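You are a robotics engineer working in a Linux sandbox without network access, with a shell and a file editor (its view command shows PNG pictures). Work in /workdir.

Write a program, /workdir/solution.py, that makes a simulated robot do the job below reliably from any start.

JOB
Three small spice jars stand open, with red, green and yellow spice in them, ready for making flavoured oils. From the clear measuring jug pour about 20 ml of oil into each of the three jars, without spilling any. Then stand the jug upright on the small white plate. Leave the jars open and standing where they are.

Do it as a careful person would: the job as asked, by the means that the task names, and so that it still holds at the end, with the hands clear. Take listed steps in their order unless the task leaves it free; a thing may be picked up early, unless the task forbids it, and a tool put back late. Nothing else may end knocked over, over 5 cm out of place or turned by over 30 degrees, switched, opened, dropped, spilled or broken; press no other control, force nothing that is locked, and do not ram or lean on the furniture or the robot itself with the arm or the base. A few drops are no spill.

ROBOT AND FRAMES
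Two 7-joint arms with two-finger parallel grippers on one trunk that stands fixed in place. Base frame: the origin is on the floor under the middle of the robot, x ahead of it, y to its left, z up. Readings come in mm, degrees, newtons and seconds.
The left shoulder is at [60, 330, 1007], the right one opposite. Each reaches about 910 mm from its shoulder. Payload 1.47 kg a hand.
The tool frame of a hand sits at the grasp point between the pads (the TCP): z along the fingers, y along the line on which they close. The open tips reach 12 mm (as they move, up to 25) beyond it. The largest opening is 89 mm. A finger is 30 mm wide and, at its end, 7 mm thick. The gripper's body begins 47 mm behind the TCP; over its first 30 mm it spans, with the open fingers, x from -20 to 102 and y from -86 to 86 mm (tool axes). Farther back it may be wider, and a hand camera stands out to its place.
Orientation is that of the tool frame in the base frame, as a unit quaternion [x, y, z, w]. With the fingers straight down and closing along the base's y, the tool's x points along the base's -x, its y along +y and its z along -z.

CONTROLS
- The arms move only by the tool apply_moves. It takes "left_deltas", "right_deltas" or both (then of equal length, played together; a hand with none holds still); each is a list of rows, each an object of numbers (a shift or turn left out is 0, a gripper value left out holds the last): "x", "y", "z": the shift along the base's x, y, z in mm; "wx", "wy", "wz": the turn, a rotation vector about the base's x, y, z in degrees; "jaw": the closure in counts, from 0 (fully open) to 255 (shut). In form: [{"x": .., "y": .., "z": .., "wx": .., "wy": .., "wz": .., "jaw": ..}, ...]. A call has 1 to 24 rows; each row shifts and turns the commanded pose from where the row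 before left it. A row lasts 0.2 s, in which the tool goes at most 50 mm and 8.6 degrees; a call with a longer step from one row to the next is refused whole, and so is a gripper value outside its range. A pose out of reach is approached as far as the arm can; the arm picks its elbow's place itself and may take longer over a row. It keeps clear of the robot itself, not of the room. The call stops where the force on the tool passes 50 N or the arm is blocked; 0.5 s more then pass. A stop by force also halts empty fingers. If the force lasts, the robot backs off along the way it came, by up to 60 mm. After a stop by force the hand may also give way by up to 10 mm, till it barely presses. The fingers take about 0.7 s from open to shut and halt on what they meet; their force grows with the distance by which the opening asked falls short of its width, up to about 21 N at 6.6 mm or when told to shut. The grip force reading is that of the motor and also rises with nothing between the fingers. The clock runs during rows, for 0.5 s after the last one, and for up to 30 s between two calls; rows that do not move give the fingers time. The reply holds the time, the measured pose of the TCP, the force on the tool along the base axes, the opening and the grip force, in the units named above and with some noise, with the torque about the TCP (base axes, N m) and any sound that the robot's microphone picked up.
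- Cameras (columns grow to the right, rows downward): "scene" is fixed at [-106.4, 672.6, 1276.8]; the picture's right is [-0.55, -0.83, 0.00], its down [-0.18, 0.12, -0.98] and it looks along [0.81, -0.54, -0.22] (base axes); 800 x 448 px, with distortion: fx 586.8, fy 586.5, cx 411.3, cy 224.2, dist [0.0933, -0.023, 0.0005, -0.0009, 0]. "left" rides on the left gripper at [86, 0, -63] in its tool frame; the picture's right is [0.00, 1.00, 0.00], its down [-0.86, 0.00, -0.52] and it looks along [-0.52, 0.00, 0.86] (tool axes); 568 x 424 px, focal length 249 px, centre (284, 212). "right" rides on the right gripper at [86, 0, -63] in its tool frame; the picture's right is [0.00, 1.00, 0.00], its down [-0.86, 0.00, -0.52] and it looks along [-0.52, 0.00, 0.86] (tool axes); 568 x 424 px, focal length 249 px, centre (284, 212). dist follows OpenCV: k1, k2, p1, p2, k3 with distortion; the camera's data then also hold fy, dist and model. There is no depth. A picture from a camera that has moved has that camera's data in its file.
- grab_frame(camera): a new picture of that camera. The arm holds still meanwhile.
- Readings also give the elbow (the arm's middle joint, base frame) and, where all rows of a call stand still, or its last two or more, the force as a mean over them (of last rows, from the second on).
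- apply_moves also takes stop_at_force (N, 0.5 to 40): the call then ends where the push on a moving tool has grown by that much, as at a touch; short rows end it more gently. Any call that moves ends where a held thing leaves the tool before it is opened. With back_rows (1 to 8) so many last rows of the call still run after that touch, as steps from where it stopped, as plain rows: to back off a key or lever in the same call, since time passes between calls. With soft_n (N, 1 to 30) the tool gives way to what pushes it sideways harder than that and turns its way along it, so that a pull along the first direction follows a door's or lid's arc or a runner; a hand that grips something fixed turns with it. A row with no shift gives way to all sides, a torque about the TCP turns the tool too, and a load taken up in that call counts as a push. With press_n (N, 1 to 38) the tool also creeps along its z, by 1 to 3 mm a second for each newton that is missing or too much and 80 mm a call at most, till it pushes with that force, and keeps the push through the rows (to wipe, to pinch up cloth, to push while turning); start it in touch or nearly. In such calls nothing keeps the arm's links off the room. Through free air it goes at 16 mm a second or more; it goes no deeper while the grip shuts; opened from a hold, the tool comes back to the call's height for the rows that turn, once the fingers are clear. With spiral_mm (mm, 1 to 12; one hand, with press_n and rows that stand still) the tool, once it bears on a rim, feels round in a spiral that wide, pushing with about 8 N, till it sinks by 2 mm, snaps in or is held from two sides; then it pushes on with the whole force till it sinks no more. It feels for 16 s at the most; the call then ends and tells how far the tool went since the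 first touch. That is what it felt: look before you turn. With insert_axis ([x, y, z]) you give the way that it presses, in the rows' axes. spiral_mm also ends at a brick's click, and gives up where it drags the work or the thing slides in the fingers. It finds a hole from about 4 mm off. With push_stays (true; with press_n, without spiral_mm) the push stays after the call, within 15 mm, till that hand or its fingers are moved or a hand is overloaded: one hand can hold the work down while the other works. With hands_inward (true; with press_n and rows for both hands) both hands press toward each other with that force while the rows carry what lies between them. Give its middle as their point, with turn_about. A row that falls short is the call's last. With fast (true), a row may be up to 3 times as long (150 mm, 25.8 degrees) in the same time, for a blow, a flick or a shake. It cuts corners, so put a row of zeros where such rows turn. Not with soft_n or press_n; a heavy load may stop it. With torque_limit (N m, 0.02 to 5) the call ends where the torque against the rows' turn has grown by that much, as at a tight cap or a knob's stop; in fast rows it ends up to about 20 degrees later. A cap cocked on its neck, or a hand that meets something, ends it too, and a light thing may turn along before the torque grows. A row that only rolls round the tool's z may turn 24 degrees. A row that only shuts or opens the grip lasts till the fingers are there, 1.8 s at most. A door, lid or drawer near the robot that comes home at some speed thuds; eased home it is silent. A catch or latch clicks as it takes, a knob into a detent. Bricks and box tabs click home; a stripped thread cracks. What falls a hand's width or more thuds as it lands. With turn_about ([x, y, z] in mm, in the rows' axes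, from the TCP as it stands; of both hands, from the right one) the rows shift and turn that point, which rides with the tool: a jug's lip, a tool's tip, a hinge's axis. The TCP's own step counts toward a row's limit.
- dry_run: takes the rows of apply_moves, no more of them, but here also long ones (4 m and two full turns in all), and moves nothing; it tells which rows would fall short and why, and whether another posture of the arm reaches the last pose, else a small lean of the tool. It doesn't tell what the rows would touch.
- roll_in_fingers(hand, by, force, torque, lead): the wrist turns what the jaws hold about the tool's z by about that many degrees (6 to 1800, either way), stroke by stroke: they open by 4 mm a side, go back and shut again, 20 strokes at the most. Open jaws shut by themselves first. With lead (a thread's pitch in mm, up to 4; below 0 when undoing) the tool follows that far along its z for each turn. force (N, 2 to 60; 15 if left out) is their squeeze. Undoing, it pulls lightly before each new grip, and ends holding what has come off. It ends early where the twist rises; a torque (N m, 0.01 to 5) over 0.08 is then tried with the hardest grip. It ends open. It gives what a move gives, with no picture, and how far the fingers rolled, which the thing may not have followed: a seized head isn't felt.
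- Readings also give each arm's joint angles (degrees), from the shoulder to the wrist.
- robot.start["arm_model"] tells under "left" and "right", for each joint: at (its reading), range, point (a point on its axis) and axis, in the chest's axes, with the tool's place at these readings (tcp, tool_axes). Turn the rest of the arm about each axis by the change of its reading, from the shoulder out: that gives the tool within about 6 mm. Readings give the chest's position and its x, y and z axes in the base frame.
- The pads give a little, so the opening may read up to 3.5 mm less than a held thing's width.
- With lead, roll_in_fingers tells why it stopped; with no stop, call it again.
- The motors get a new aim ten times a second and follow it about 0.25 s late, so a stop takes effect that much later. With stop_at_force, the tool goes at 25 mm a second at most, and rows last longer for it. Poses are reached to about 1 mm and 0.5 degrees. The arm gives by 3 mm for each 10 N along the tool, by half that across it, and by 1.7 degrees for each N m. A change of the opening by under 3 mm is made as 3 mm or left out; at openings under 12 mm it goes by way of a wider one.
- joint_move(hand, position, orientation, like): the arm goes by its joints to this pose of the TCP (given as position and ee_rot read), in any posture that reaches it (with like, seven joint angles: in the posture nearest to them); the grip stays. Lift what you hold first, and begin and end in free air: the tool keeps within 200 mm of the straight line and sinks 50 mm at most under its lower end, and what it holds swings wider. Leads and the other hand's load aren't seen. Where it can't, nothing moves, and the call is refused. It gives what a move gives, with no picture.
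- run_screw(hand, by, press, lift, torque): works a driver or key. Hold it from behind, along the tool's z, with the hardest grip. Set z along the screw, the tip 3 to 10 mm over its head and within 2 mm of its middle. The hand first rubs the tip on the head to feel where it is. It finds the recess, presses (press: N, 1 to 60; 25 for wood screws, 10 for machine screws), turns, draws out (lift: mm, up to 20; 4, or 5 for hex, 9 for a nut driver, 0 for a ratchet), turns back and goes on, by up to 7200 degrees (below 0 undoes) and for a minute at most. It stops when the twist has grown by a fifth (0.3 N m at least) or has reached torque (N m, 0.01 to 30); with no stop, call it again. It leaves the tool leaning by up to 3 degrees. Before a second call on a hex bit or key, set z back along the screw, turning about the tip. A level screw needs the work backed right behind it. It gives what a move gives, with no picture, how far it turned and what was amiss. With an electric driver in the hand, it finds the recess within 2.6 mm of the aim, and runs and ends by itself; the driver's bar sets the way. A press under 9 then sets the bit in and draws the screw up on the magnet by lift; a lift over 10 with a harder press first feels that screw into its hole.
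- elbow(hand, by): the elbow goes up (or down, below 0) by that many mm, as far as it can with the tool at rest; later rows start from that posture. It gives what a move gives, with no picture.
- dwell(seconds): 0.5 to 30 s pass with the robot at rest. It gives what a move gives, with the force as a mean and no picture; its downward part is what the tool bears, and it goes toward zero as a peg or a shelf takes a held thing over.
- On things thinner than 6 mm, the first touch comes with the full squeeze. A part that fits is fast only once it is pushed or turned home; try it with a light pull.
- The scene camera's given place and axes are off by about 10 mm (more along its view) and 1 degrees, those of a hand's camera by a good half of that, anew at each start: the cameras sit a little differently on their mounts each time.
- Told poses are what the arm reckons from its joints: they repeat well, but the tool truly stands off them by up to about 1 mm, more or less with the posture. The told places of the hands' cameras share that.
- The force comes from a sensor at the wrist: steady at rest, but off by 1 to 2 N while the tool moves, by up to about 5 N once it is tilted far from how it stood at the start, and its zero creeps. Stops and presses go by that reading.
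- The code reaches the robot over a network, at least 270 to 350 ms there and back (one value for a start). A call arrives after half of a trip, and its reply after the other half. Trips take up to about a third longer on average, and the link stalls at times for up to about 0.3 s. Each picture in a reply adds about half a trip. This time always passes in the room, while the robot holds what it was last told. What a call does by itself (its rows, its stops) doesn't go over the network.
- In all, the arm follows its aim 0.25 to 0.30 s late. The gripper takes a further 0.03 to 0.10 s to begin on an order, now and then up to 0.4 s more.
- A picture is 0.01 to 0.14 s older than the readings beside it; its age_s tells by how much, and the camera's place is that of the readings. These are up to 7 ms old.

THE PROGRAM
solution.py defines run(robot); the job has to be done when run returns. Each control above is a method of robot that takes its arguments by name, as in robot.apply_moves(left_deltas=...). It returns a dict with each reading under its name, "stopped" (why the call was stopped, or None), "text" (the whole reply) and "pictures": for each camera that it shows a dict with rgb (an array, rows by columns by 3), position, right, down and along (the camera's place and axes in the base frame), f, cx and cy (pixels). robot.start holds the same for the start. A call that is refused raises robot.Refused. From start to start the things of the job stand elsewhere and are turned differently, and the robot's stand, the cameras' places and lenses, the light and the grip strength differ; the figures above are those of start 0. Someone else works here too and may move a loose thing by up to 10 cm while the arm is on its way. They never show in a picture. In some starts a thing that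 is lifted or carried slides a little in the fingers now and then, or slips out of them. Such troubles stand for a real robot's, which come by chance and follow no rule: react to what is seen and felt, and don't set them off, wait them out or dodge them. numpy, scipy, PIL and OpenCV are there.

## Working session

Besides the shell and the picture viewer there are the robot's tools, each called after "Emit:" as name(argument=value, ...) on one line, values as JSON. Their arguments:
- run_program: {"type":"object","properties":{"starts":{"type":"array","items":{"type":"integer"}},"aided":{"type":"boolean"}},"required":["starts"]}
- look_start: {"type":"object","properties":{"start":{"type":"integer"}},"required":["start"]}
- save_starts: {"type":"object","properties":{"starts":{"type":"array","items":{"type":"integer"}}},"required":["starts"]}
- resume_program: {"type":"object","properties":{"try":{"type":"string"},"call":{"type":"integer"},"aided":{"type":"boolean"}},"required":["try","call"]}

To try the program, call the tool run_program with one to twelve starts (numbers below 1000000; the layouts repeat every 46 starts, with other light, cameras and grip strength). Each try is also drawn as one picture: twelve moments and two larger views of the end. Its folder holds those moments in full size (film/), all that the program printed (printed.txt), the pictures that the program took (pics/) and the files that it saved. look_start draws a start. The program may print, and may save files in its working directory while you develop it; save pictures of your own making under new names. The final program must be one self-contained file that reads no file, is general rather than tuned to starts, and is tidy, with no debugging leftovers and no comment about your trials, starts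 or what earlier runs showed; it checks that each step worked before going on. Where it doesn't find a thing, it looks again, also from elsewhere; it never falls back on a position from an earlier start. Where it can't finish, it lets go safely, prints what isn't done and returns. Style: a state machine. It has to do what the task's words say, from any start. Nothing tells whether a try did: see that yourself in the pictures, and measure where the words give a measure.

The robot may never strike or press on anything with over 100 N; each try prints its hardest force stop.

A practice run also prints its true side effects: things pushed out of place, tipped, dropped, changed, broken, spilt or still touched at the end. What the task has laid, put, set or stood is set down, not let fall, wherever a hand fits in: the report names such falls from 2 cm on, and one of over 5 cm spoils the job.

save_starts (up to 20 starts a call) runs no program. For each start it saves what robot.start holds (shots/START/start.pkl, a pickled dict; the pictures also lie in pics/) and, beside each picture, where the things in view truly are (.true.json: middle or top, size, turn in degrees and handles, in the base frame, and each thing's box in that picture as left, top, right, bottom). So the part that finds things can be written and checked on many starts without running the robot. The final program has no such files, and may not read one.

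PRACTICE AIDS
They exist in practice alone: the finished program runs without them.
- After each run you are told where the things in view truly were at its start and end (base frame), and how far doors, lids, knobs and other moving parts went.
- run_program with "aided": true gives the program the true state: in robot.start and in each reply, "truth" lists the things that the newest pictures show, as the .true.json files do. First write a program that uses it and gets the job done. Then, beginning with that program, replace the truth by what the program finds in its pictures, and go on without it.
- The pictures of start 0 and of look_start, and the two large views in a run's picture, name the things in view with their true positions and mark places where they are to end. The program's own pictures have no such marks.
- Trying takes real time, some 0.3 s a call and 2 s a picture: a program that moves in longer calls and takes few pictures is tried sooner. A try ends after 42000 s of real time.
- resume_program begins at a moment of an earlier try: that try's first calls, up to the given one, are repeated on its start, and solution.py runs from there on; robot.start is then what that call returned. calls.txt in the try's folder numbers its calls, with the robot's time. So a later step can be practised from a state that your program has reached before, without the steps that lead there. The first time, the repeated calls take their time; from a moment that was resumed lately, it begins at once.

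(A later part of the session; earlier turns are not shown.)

Emit:
run_program(starts=[557,580,583,568,597,560,552,594,565,575,586,596])

```text
start 557: the program ran to its end; ended at 622 s after 285 calls; force stops 0; side effects: none; picture: runs/039_start557/film.png
truly, at the start (base frame, mm): measuring jug middle [584.0, 393.0, 982.0], turned 2.0 degrees; spice jar middle [391.0, 318.0, 960.0], turned -108.0 degrees; spice jar middle [756.0, 94.0, 960.0], turned -24.0 degrees; spice jar middle [632.0, 90.0, 960.0], turned 175.0 degrees; side plate middle [816.0, 386.0, 920.0], turned 107.0 degrees
truly, at the end (base frame, mm): measuring jug middle [802.0, 391.0, 989.0], turned 162.0 degrees; spice jar middle [391.0, 318.0, 960.0], turned -108.0 degrees; spice jar middle [756.0, 94.0, 960.0], turned -24.0 degrees; spice jar middle [632.0, 90.0, 960.0], turned 175.0 degrees; side plate middle [816.0, 386.0, 920.0], turned 107.0 degrees; lid middle [420.0, -410.0, 919.0], turned -90.0 degrees; lid middle [420.0, -350.0, 919.0], turned -90.0 degrees; lid middle [480.0, -380.0, 919.0], turned -90.0 degrees
truly, parts that move: clean steel grinder jar hub turns from 0 (shut) to 360 (open) degrees: 0 at the start, 0 to 0 on the way, 0 at the end; tap spout turns from 0 (shut) to 60 (open) degrees: 0 at the start, 0 to 0 on the way, 0 at the end; top back counter drawer slides from 0 (shut) to 475 (open) mm: 0 at the start, 0 to 0 on the way, 0 at the end; tap lever turns from 0 (shut) to 40 (open) degrees: 0 at the start, 0 to 0 on the way, 0 at the end
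poured about 21 ml into the red jar
poured about 20 ml into the yellow jar
WATCH: the green jar is not where it was
WATCH: the green jar is not where it was
poured about 21 ml into the green jar
the jug stands on the plate

start 580: the program ran to its end; ended at 479 s after 232 calls; force stops 0; side effects: none; picture: runs/039_start580/film.png
truly, at the start (base frame, mm): measuring jug middle [520.0, 136.0, 982.0], turned -47.0 degrees; spice jar middle [839.0, -100.0, 960.0], turned -153.0 degrees; spice jar middle [515.0, -91.0, 960.0], turned 143.0 degrees; spice jar middle [597.0, -359.0, 960.0], turned -39.0 degrees; side plate middle [908.0, 209.0, 920.0], turned -107.0 degrees; lid middle [520.0, -400.0, 919.0], turned -90.0 degrees
truly, at the end (base frame, mm): measuring jug middle [904.0, 194.0, 989.0], turned -104.0 degrees; spice jar middle [839.0, -100.0, 960.0], turned -153.0 degrees; spice jar middle [515.0, -91.0, 960.0], turned 143.0 degrees; spice jar middle [597.0, -359.0, 960.0], turned -39.0 degrees; side plate middle [908.0, 209.0, 920.0], turned -107.0 degrees
truly, parts that move: clean steel grinder jar hub turns from 0 (shut) to 360 (open) degrees: 0 at the start, 0 to 0 on the way, 0 at the end; top back counter drawer slides from 0 (shut) to 475 (open) mm: 0 at the start, 0 to 0 on the way, 0 at the end; second back counter drawer slides from 0 (shut) to 475 (open) mm: 0 at the start, 0 to 0 on the way, 0 at the end; tap spout turns from 0 (shut) to 60 (open) degrees: 0 at the start, 0 to 0 on the way, 0 at the end
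poured about 20 ml into the green jar
poured about 19 ml into the yellow jar
poured about 20 ml into the red jar
the jug stands on the plate

start 583: the program ran to its end; ended at 511 s after 237 calls; force stops 0; side effects: none; picture: runs/039_start583/film.png
truly, at the start (base frame, mm): measuring jug middle [525.0, 1.0, 982.0], turned -6.0 degrees; spice jar middle [449.0, -187.0, 960.0], turned 52.0 degrees; spice jar middle [659.0, -229.0, 960.0], turned 173.0 degrees; spice jar middle [761.0, -319.0, 960.0], turned 35.0 degrees; side plate middle [893.0, 79.0, 920.0], turned 9.0 degrees
truly, at the end (base frame, mm): measuring jug middle [883.0, 67.0, 989.0], turned -119.0 degrees; spice jar middle [449.0, -187.0, 960.0], turned 52.0 degrees; spice jar middle [659.0, -229.0, 960.0], turned 173.0 degrees; spice jar middle [761.0, -319.0, 960.0], turned 35.0 degrees; side plate middle [893.0, 79.0, 920.0], turned 9.0 degrees; lid middle [470.0, -450.0, 919.0], turned -90.0 degrees; lid middle [470.0, -510.0, 919.0], turned -90.0 degrees; lid middle [530.0, -480.0, 919.0], turned -90.0 degrees
truly, parts that move: clean steel grinder jar hub turns from 0 (shut) to 360 (open) degrees: 0 at the start, 0 to 0 on the way, 0 at the end; tap spout turns from 0 (shut) to 60 (open) degrees: 0 at the start, 0 to 0 on the way, 0 at the end; top back counter drawer slides from 0 (shut) to 475 (open) mm: 0 at the start, 0 to 0 on the way, 0 at the end; second back counter drawer slides from 0 (shut) to 475 (open) mm: 0 at the start, 0 to 0 on the way, 0 at the end
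poured about 20 ml into the red jar
poured about 20 ml into the green jar
poured about 21 ml into the yellow jar
the jug stands on the plate

start 568: the program ran to its end; ended at 796 s after 398 calls; force stops 0; side effects: spilled 27 ml or g; spilled 27 ml, and the words allow no drop; something was spilt; picture: runs/039_start568/film.png
truly, at the start (base frame, mm): measuring jug middle [420.0, 262.0, 982.0], turned -86.0 degrees; spice jar middle [375.0, 129.0, 960.0], turned 134.0 degrees; spice jar middle [463.0, 12.0, 960.0], turned 109.0 degrees; spice jar middle [385.0, -230.0, 960.0], turned -108.0 degrees; side plate middle [757.0, 317.0, 920.0], turned -172.0 degrees; lid middle [420.0, -350.0, 919.0], turned -90.0 degrees; lid middle [420.0, -410.0, 919.0], turned -90.0 degrees; lid middle [480.0, -380.0, 919.0], turned -90.0 degrees; clean steel grinder jar middle [622.0, -401.0, 969.0], turned -110.0 degrees
truly, at the end (base frame, mm): measuring jug middle [742.0, 313.0, 989.0], turned -150.0 degrees; spice jar middle [375.0, 129.0, 960.0], turned 134.0 degrees; spice jar middle [463.0, 12.0, 960.0], turned 109.0 degrees; spice jar middle [385.0, -230.0, 960.0], turned -108.0 degrees; side plate middle [757.0, 317.0, 920.0], turned -172.0 degrees; lid middle [420.0, -410.0, 919.0], turned -90.0 degrees; lid middle [420.0, -350.0, 919.0], turned -90.0 degrees; lid middle [480.0, -380.0, 919.0], turned -90.0 degrees; clean steel grinder jar middle [622.0, -401.0, 969.0], turned -110.0 degrees
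truly, parts that move: clean steel grinder jar hub turns from 0 (shut) to 360 (open) degrees: 0 at the start, 0 to 0 on the way, 0 at the end; top back counter drawer slides from 0 (shut) to 475 (open) mm: 0 at the start, 0 to 0 on the way, 0 at the end; tap spout turns from 0 (shut) to 60 (open) degrees: 0 at the start, 0 to 0 on the way, 0 at the end
poured about 20 ml into the red jar
SET_ASIDE: the left hand did not get there (stopped in row 16 (left hand): the held thing left the tool; the commanded pose is now the measured one)
the jug has slipped out of the fingers
POUR: no oil has run
POUR: no oil has run
poured about 19 ml into the green jar
poured about 21 ml into the yellow jar
the jug stands on the plate

start 597: the program ran to its end; ended at 467 s after 237 calls; force stops 0; side effects: none; picture: runs/039_start597/film.png
truly, at the start (base frame, mm): measuring jug middle [351.0, 117.0, 982.0], turned 10.0 degrees; spice jar middle [517.0, -144.0, 960.0], turned 45.0 degrees; spice jar middle [621.0, -162.0, 960.0], turned 166.0 degrees; spice jar middle [387.0, -342.0, 960.0], turned 14.0 degrees; side plate middle [797.0, 85.0, 920.0], turned 11.0 degrees
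truly, at the end (base frame, mm): measuring jug middle [781.0, 94.0, 989.0], turned 131.0 degrees; spice jar middle [517.0, -144.0, 960.0], turned 45.0 degrees; spice jar middle [621.0, -162.0, 960.0], turned 166.0 degrees; spice jar middle [387.0, -342.0, 960.0], turned 14.0 degrees; side plate middle [797.0, 85.0, 920.0], turned 11.0 degrees; lid middle [370.0, -600.0, 919.0], turned -90.0 degrees; lid middle [430.0, -630.0, 919.0], turned -90.0 degrees; lid middle [370.0, -660.0, 919.0], turned -90.0 degrees; tap spout middle [750.0, 499.0, 1182.0], turned to 0.0 degrees (shut 0.0, open 60.0)
truly, parts that move: tap spout turns from 0 (shut) to 60 (open) degrees: 0 at the start, 0 to 0 on the way, 0 at the end; clean steel grinder jar hub turns from 0 (shut) to 360 (open) degrees: 0 at the start, 0 to 0 on the way, 0 at the end; tap lever turns from 0 (shut) to 40 (open) degrees: 0 at the start, 0 to 0 on the way, 0 at the end
poured about 21 ml into the green jar
poured about 20 ml into the red jar
poured about 19 ml into the yellow jar
the jug stands on the plate

start 560: the program ran to its end; ended at 488 s after 229 calls; force stops 0; side effects: none; picture: runs/039_start560/film.png
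truly, at the start (base frame, mm): measuring jug middle [385.0, 21.0, 982.0], turned -89.0 degrees; spice jar middle [413.0, -168.0, 960.0], turned -84.0 degrees; spice jar middle [597.0, 49.0, 960.0], turned -43.0 degrees; spice jar middle [367.0, -312.0, 960.0], turned -175.0 degrees; side plate middle [695.0, 253.0, 920.0], turned -143.0 degrees; lid middle [420.0, -400.0, 919.0], turned -90.0 degrees; lid middle [480.0, -430.0, 919.0], turned -90.0 degrees; lid middle [420.0, -460.0, 919.0], turned -90.0 degrees; lid middle [774.0, -170.0, 1177.0], turned -100.0 degrees
truly, at the end (base frame, mm): measuring jug middle [690.0, 243.0, 989.0], turned -97.0 degrees; spice jar middle [413.0, -168.0, 960.0], turned -84.0 degrees; spice jar middle [597.0, 49.0, 960.0], turned -43.0 degrees; spice jar middle [367.0, -312.0, 960.0], turned -175.0 degrees; side plate middle [695.0, 253.0, 920.0], turned -143.0 degrees; lid middle [420.0, -460.0, 919.0], turned -90.0 degrees; lid middle [420.0, -400.0, 919.0], turned -90.0 degrees; lid middle [480.0, -430.0, 919.0], turned -90.0 degrees; clean steel grinder jar middle [626.0, -451.0, 969.0], turned -110.0 degrees
truly, parts that move: clean steel grinder jar hub turns from 0 (shut) to 360 (open) degrees: 0 at the start, 0 to 0 on the way, 0 at the end; tap spout turns from 0 (shut) to 60 (open) degrees: 0 at the start, 0 to 0 on the way, 0 at the end; top back counter drawer slides from 0 (shut) to 475 (open) mm: 0 at the start, 0 to 0 on the way, 0 at the end; second back counter drawer slides from 0 (shut) to 475 (open) mm: 0 at the start, 0 to 0 on the way, 0 at the end
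poured about 20 ml into the green jar
poured about 21 ml into the yellow jar
poured about 19 ml into the red jar
the jug stands on the plate

start 552: the program ran to its end; ended at 480 s after 234 calls; force stops 0; side effects: none; picture: runs/039_start552/film.png
truly, at the start (base frame, mm): measuring jug middle [490.0, 286.0, 982.0], turned -54.0 degrees; spice jar middle [531.0, 72.0, 960.0], turned 152.0 degrees; spice jar middle [509.0, -31.0, 960.0], turned -105.0 degrees; spice jar middle [676.0, -182.0, 960.0], turned -81.0 degrees; side plate middle [816.0, 332.0, 920.0], turned 37.0 degrees; lid middle [470.0, -350.0, 919.0], turned -90.0 degrees; lid middle [470.0, -410.0, 919.0], turned -90.0 degrees; lid middle [530.0, -380.0, 919.0], turned -90.0 degrees; clean steel grinder jar middle [762.0, -364.0, 969.0], turned -110.0 degrees
truly, at the end (base frame, mm): measuring jug middle [821.0, 315.0, 989.0], turned -75.0 degrees; spice jar middle [531.0, 72.0, 960.0], turned 151.0 degrees; spice jar middle [509.0, -31.0, 960.0], turned -105.0 degrees; spice jar middle [676.0, -182.0, 960.0], turned -81.0 degrees; side plate middle [816.0, 332.0, 920.0], turned 37.0 degrees; lid middle [470.0, -410.0, 919.0], turned -90.0 degrees; lid middle [470.0, -350.0, 919.0], turned -90.0 degrees; lid middle [530.0, -380.0, 919.0], turned -90.0 degrees
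truly, parts that move: clean steel grinder jar hub turns from 0 (shut) to 360 (open) degrees: 0 at the start, 0 to 0 on the way, 0 at the end; top back counter drawer slides from 0 (shut) to 475 (open) mm: 0 at the start, 0 to 0 on the way, 0 at the end; second back counter drawer slides from 0 (shut) to 475 (open) mm: 0 at the start, 0 to 0 on the way, 0 at the end; tap spout turns from 0 (shut) to 60 (open) degrees: 0 at the start, 0 to 0 on the way, 0 at the end; tap lever turns from 0 (shut) to 40 (open) degrees: 0 at the start, 0 to 0 on the way, 0 at the end
poured about 19 ml into the green jar
poured about 18 ml into the yellow jar
poured about 21 ml into the red jar
the jug stands on the plate

start 594: the program ran to its end; ended at 526 s after 268 calls; force stops 0; side effects: none; picture: runs/039_start594/film.png
truly, at the start (base frame, mm): measuring jug middle [620.0, 336.0, 982.0], turned -165.0 degrees; spice jar middle [582.0, -22.0, 960.0], turned 61.0 degrees; spice jar middle [621.0, -274.0, 960.0], turned 157.0 degrees; spice jar middle [487.0, -18.0, 960.0], turned 155.0 degrees; side plate middle [706.0, 127.0, 920.0], turned -90.0 degrees
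truly, at the end (base frame, mm): measuring jug middle [698.0, 142.0, 989.0], turned 136.0 degrees; spice jar middle [582.0, -22.0, 960.0], turned 61.0 degrees; spice jar middle [621.0, -274.0, 960.0], turned 157.0 degrees; spice jar middle [487.0, -18.0, 960.0], turned 155.0 degrees; side plate middle [706.0, 127.0, 920.0], turned -90.0 degrees; lid middle [470.0, -460.0, 919.0], turned -90.0 degrees; lid middle [470.0, -400.0, 919.0], turned -90.0 degrees; lid middle [530.0, -430.0, 919.0], turned -90.0 degrees
truly, parts that move: clean steel grinder jar hub turns from 0 (shut) to 360 (open) degrees: 0 at the start, 0 to 0 on the way, 0 at the end; tap spout turns from 0 (shut) to 60 (open) degrees: 0 at the start, 0 to 0 on the way, 0 at the end
POUR: the oil in the jug does not show
poured about 20 ml into the green jar
poured about 19 ml into the yellow jar
poured about 18 ml into the red jar
the jug stands on the plate

start 565: the program ran to its end; ended at 546 s after 275 calls; force stops 0; side effects: none; picture: runs/039_start565/film.png
truly, at the start (base frame, mm): measuring jug middle [635.0, 77.0, 982.0], turned 115.0 degrees; spice jar middle [687.0, -68.0, 960.0], turned 22.0 degrees; spice jar middle [791.0, -49.0, 960.0], turned -157.0 degrees; spice jar middle [512.0, -213.0, 960.0], turned -170.0 degrees; side plate middle [874.0, 322.0, 920.0], turned -152.0 degrees; lid middle [520.0, -400.0, 919.0], turned -90.0 degrees
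truly, at the end (base frame, mm): measuring jug middle [871.0, 337.0, 989.0], turned 102.0 degrees; spice jar middle [687.0, -68.0, 960.0], turned 22.0 degrees; spice jar middle [791.0, -49.0, 960.0], turned -157.0 degrees; spice jar middle [512.0, -213.0, 960.0], turned -170.0 degrees; side plate middle [874.0, 322.0, 920.0], turned -152.0 degrees; lid middle [520.0, -460.0, 919.0], turned -90.0 degrees; lid middle [520.0, -400.0, 919.0], turned -90.0 degrees; lid middle [580.0, -430.0, 919.0], turned -90.0 degrees
truly, parts that move: clean steel grinder jar hub turns from 0 (shut) to 360 (open) degrees: 0 at the start, 0 to 0 on the way, 0 at the end; top back counter drawer slides from 0 (shut) to 475 (open) mm: 0 at the start, 0 to 0 on the way, 0 at the end; tap lever turns from 0 (shut) to 40 (open) degrees: 0 at the start, 0 to 0 on the way, 0 at the end; tap spout turns from 0 (shut) to 60 (open) degrees: 0 at the start, 0 to 0 on the way, 0 at the end
poured about 21 ml into the yellow jar
poured about 20 ml into the green jar
poured about 20 ml into the red jar
the jug stands on the plate

start 575: the program ran to its end; ended at 422 s after 213 calls; force stops 0; side effects: none; picture: runs/039_start575/film.png
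truly, at the start (base frame, mm): measuring jug middle [454.0, 323.0, 982.0], turned -169.0 degrees; spice jar middle [500.0, -17.0, 960.0], turned -133.0 degrees; spice jar middle [445.0, -268.0, 960.0], turned -8.0 degrees; spice jar middle [522.0, -264.0, 960.0], turned -129.0 degrees; side plate middle [769.0, 248.0, 920.0], turned 65.0 degrees; lid middle [470.0, -400.0, 919.0], turned -90.0 degrees; lid middle [470.0, -460.0, 919.0], turned -90.0 degrees; lid middle [530.0, -430.0, 919.0], turned -90.0 degrees; clean steel grinder jar middle [647.0, -451.0, 969.0], turned -110.0 degrees; lid middle [795.0, -170.0, 1177.0], turned -100.0 degrees; sunflower oil bottle middle [795.0, -170.0, 1046.0], turned -100.0 degrees
truly, at the end (base frame, mm): measuring jug middle [756.0, 256.0, 989.0], turned 133.0 degrees; spice jar middle [500.0, -17.0, 960.0], turned -133.0 degrees; spice jar middle [445.0, -268.0, 960.0], turned -8.0 degrees; spice jar middle [522.0, -264.0, 960.0], turned -129.0 degrees; side plate middle [769.0, 248.0, 920.0], turned 65.0 degrees; lid middle [470.0, -460.0, 919.0], turned -90.0 degrees; lid middle [470.0, -400.0, 919.0], turned -90.0 degrees; lid middle [530.0, -430.0, 919.0], turned -90.0 degrees
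truly, parts that move: clean steel grinder jar hub turns from 0 (shut) to 360 (open) degrees: 0 at the start, 0 to 0 on the way, 0 at the end; tap spout turns from 0 (shut) to 60 (open) degrees: 0 at the start, 0 to 0 on the way, 0 at the end; tap lever turns from 0 (shut) to 40 (open) degrees: 0 at the start, 0 to 0 on the way, 0 at the end
poured about 19 ml into the yellow jar
poured about 20 ml into the red jar
poured about 20 ml into the green jar
the jug stands on the plate

start 586: the program ran to its end; ended at 403 s after 205 calls; force stops 0; side effects: none; picture: runs/039_start586/film.png
truly, at the start (base frame, mm): measuring jug middle [493.0, 194.0, 982.0], turned 175.0 degrees; spice jar middle [640.0, 41.0, 960.0], turned 93.0 degrees; spice jar middle [810.0, 92.0, 960.0], turned 131.0 degrees; spice jar middle [472.0, -214.0, 960.0], turned -161.0 degrees; side plate middle [818.0, 252.0, 920.0], turned -90.0 degrees
truly, at the end (base frame, mm): measuring jug middle [807.0, 264.0, 989.0], turned 131.0 degrees; spice jar middle [640.0, 41.0, 960.0], turned 93.0 degrees; spice jar middle [810.0, 92.0, 960.0], turned 131.0 degrees; spice jar middle [472.0, -214.0, 960.0], turned -161.0 degrees; side plate middle [818.0, 252.0, 920.0], turned -90.0 degrees; lid middle [520.0, -450.0, 919.0], turned -90.0 degrees; lid middle [520.0, -510.0, 919.0], turned -90.0 degrees; lid middle [580.0, -480.0, 919.0], turned -90.0 degrees
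truly, parts that move: clean steel grinder jar hub turns from 0 (shut) to 360 (open) degrees: 0 at the start, 0 to 0 on the way, 0 at the end; tap spout turns from 0 (shut) to 60 (open) degrees: 0 at the start, 0 to 0 on the way, 0 at the end; top back counter drawer slides from 0 (shut) to 475 (open) mm: 0 at the start, 0 to 0 on the way, 0 at the end; tap lever turns from 0 (shut) to 40 (open) degrees: 0 at the start, 0 to 0 on the way, 0 at the end
poured about 18 ml into the yellow jar
poured about 20 ml into the red jar
poured about 20 ml into the green jar
the jug stands on the plate

start 596: the program ran to its end; ended at 425 s after 208 calls; force stops 0; side effects: none; picture: runs/039_start596/film.png
truly, at the start (base frame, mm): measuring jug middle [556.0, 416.0, 982.0], turned 88.0 degrees; spice jar middle [411.0, 275.0, 960.0], turned -89.0 degrees; spice jar middle [433.0, 72.0, 960.0], turned 29.0 degrees; spice jar middle [587.0, -124.0, 960.0], turned -134.0 degrees; side plate middle [768.0, 353.0, 920.0], turned -90.0 degrees
truly, at the end (base frame, mm): measuring jug middle [754.0, 362.0, 989.0], turned 150.0 degrees; spice jar middle [411.0, 275.0, 960.0], turned -89.0 degrees; spice jar middle [433.0, 72.0, 960.0], turned 29.0 degrees; spice jar middle [587.0, -124.0, 960.0], turned -134.0 degrees; side plate middle [768.0, 353.0, 920.0], turned -90.0 degrees; lid middle [470.0, -410.0, 919.0], turned -90.0 degrees; lid middle [470.0, -350.0, 919.0], turned -90.0 degrees; lid middle [530.0, -380.0, 919.0], turned -90.0 degrees
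truly, parts that move: clean steel grinder jar hub turns from 0 (shut) to 360 (open) degrees: 0 at the start, 0 to 0 on the way, 0 at the end; tap spout turns from 0 (shut) to 60 (open) degrees: 0 at the start, 0 to 0 on the way, 0 at the end; tap lever turns from 0 (shut) to 40 (open) degrees: 0 at the start, 0 to 0 on the way, 0 at the end; top back counter drawer slides from 0 (shut) to 475 (open) mm: 0 at the start, 0 to 0 on the way, 0 at the end
poured about 20 ml into the yellow jar
poured about 20 ml into the red jar
poured about 20 ml into the green jar
the jug stands on the plate
```

```bash
cd /workdir; md5sum solution.py; ls runs | grep 039; ls runs/039_start568; ls runs/039_start568/pics | wc -l; for d in runs/039_*; do cp -r $d keep/; done; du -sh keep; df -h /workdir | tail -1; cat pv2.py
```

```text
b7a43098d829da5d22aa7b481a45fee8  solution.py
039_start552
039_start557
039_start560
039_start565
039_start568
039_start575
039_start580
039_start583
039_start586
039_start594
039_start596
039_start597
calls.txt
film
film.png
pics
printed.txt
solution.py
258
2.0G	keep
/dev/vda        252G  8.4G   73G  11% /
from pv import *
def crop(p,w=110,h=130,k=2.2,up=0):
    j=p[2]; im=cv2.imread(p[0]); roll=np.degrees(np.arctan2(j['right'][2],-j['down'][2]))
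    M=cv2.getRotationMatrix2D((284,212),roll,1); im=cv2.warpAffine(im,M,(568,424),flags=cv2.INTER_CUBIC)
    c=(284,132-up); return cv2.resize(im[max(0,c[1]-h//2):c[1]+h//2,c[0]-w//2:c[0]+w//2],None,fx=k,fy=k,interpolation=cv2.INTER_CUBIC)
if __name__=='__main__':
    rows=[]
    for d in sorted(glob.glob('keep/036_*')):
        row=np.hstack([crop(p) for g in groups(d) for p in (g[-5],g[-3])]); cv2.putText(row,d[-3:],(4,20),0,.7,(0,255,255),2); rows.append(row)
    for k in range(3): cv2.imwrite('v/p036_%d.png'%k,np.vstack(rows[4*k:4*k+4]))
    g=groups('keep/036_start502')[0]; C=[crop(p,130,170,2,20) for p in g[2:]]
    cv2.imwrite('v/p502.png',np.vstack([np.hstack(C[:6]),np.hstack(C[6:12])]))
```

View /workdir/runs/039_start568/film.png

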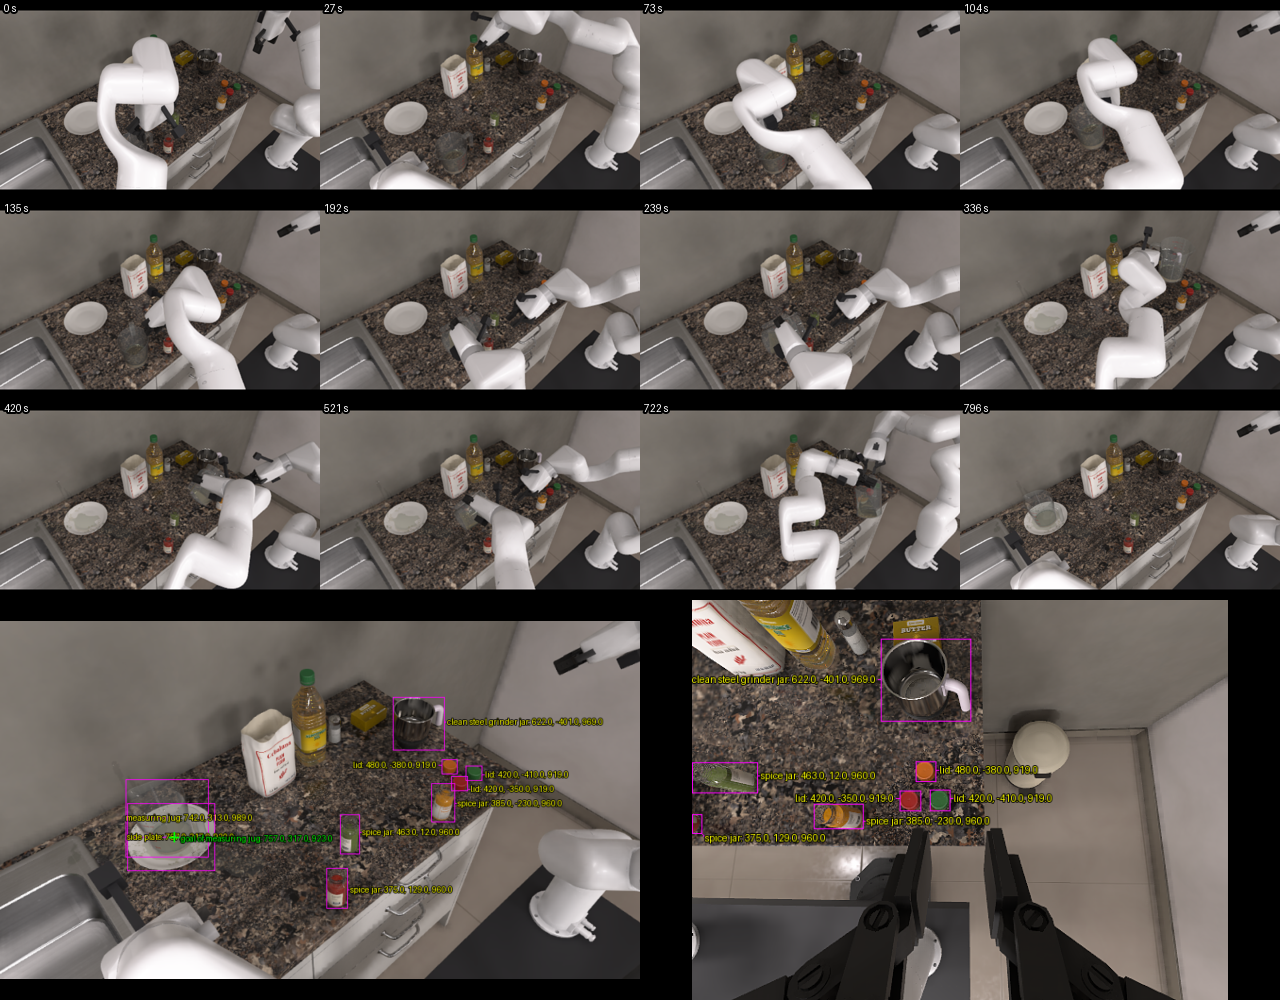

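```bash
cd /workdir; cut -c1-260 runs/039_start568/calls.txt | sed -n '1,3p;120,200p'; ls runs/039_start568/film; cat pv.py
```

```text
1 1.5 s apply_moves
2 7.1 s apply_moves
3 8.9 s apply_moves
120 240.8 s dwell
121 241.2 s grab_frame
122 243.7 s apply_moves
123 245.5 s dwell
124 245.8 s grab_frame
125 248.4 s apply_moves
126 250.2 s dwell
127 250.6 s grab_frame
128 252.5 s apply_moves
129 252.9 s grab_frame
130 255.4 s apply_moves
131 257.3 s dwell
132 257.8 s grab_frame
133 260.5 s apply_moves
134 262.4 s dwell
135 262.7 s grab_frame
136 265.3 s apply_moves
137 267.2 s dwell
138 267.5 s grab_frame
139 270.0 s apply_moves
140 271.9 s dwell
141 272.2 s grab_frame
142 278.3 s apply_moves
143 279.7 s apply_moves
144 281.8 s apply_moves
145 288.6 s apply_moves
146 293.1 s apply_moves
147 294.6 s apply_moves
148 295.8 s apply_moves
149 299.4 s apply_moves
150 299.7 s grab_frame
151 301.8 s apply_moves
152 302.2 s grab_frame
153 304.2 s apply_moves
154 304.6 s grab_frame
155 306.9 s apply_moves
156 307.2 s grab_frame
157 314.0 s apply_moves
158 314.4 s grab_frame
159 317.5 s apply_moves
160 317.9 s grab_frame
161 320.3 s apply_moves
162 322.2 s dwell
163 323.5 s apply_moves
164 324.7 s apply_moves
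165 326.6 s dwell
166 329.9 s apply_moves
167 336.2 s apply_moves
168 340.2 s apply_moves
169 340.5 s grab_frame
170 343.1 s apply_moves
171 344.9 s dwell
172 345.3 s grab_frame
173 346.0 s grab_frame
174 352.0 s apply_moves
175 353.5 s apply_moves
176 353.9 s grab_frame
177 356.7 s apply_moves
178 357.1 s grab_frame
179 359.8 s apply_moves
180 360.2 s grab_frame
181 364.4 s apply_moves
182 364.8 s grab_frame
183 367.4 s apply_moves
184 369.2 s dwell
185 369.6 s grab_frame
186 372.2 s apply_moves
187 374.1 s dwell
188 374.4 s grab_frame
189 377.0 s apply_moves
190 378.9 s dwell
191 379.2 s grab_frame
192 381.8 s apply_moves
193 383.6 s dwell
194 384.0 s grab_frame
195 390.2 s apply_moves
196 392.1 s apply_moves
197 393.2 s apply_moves
198 395.4 s apply_moves
199 400.8 s apply_moves
200 405.2 s apply_moves
00_0s.png
01_27s.png
02_73s.png
03_104s.png
04_135s.png
05_192s.png
06_239s.png
07_336s.png
08_420s.png
09_521s.png
10_722s.png
11_796s.png
exec(open('dev/lab.py').read())
import json
def pics(d):
    out=[]
    for f in sorted(glob.glob(d+'/pics/*.png'),key=lambda f:int(os.path.basename(f).split('_')[0])):
        if 'scene' in f: continue
        j=json.load(open(f[:-3]+'json')); out.append((f,f.split('_')[-1][:-4],j))
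    return out
def groups(d):
    G=[]
    for p in pics(d):
        if G and G[-1][-1][1]==p[1] and norm(np.subtract(G[-1][-1][2]['position'],p[2]['position']))<3: G[-1].append(p)
        else: G.append([p])
    return [g for g in G if len(g)>=6]
def view(p,mounts=None): return View({**p[2],'rgb':cv2.imread(p[0])[...,::-1].copy()},p[1],28,mounts or {h:np.eye(4) for h in HANDS})
if __name__=='__main__':
    rows=[]
    for d in sorted(glob.glob('keep/036_*')):
        G=groups(d); print(d,[len(g) for g in G])
        row=[]
        for g in G:
            for p in (g[-5],g[-3]):
                im=cv2.imread(p[0]); c=(284,125); im=im[c[1]-60:c[1]+60,c[0]-55:c[0]+55]
                row.append(cv2.resize(im,None,fx=2.3,fy=2.3,interpolation=cv2.INTER_CUBIC))
        row=np.hstack(row[:6]); cv2.putText(row,d[-3:],(4,20),0,.7,(0,255,255),2); rows.append(row)
    for k in range(3): cv2.imwrite('v/p036_%d.png'%k,np.vstack(rows[4*k:4*k+4]))
```

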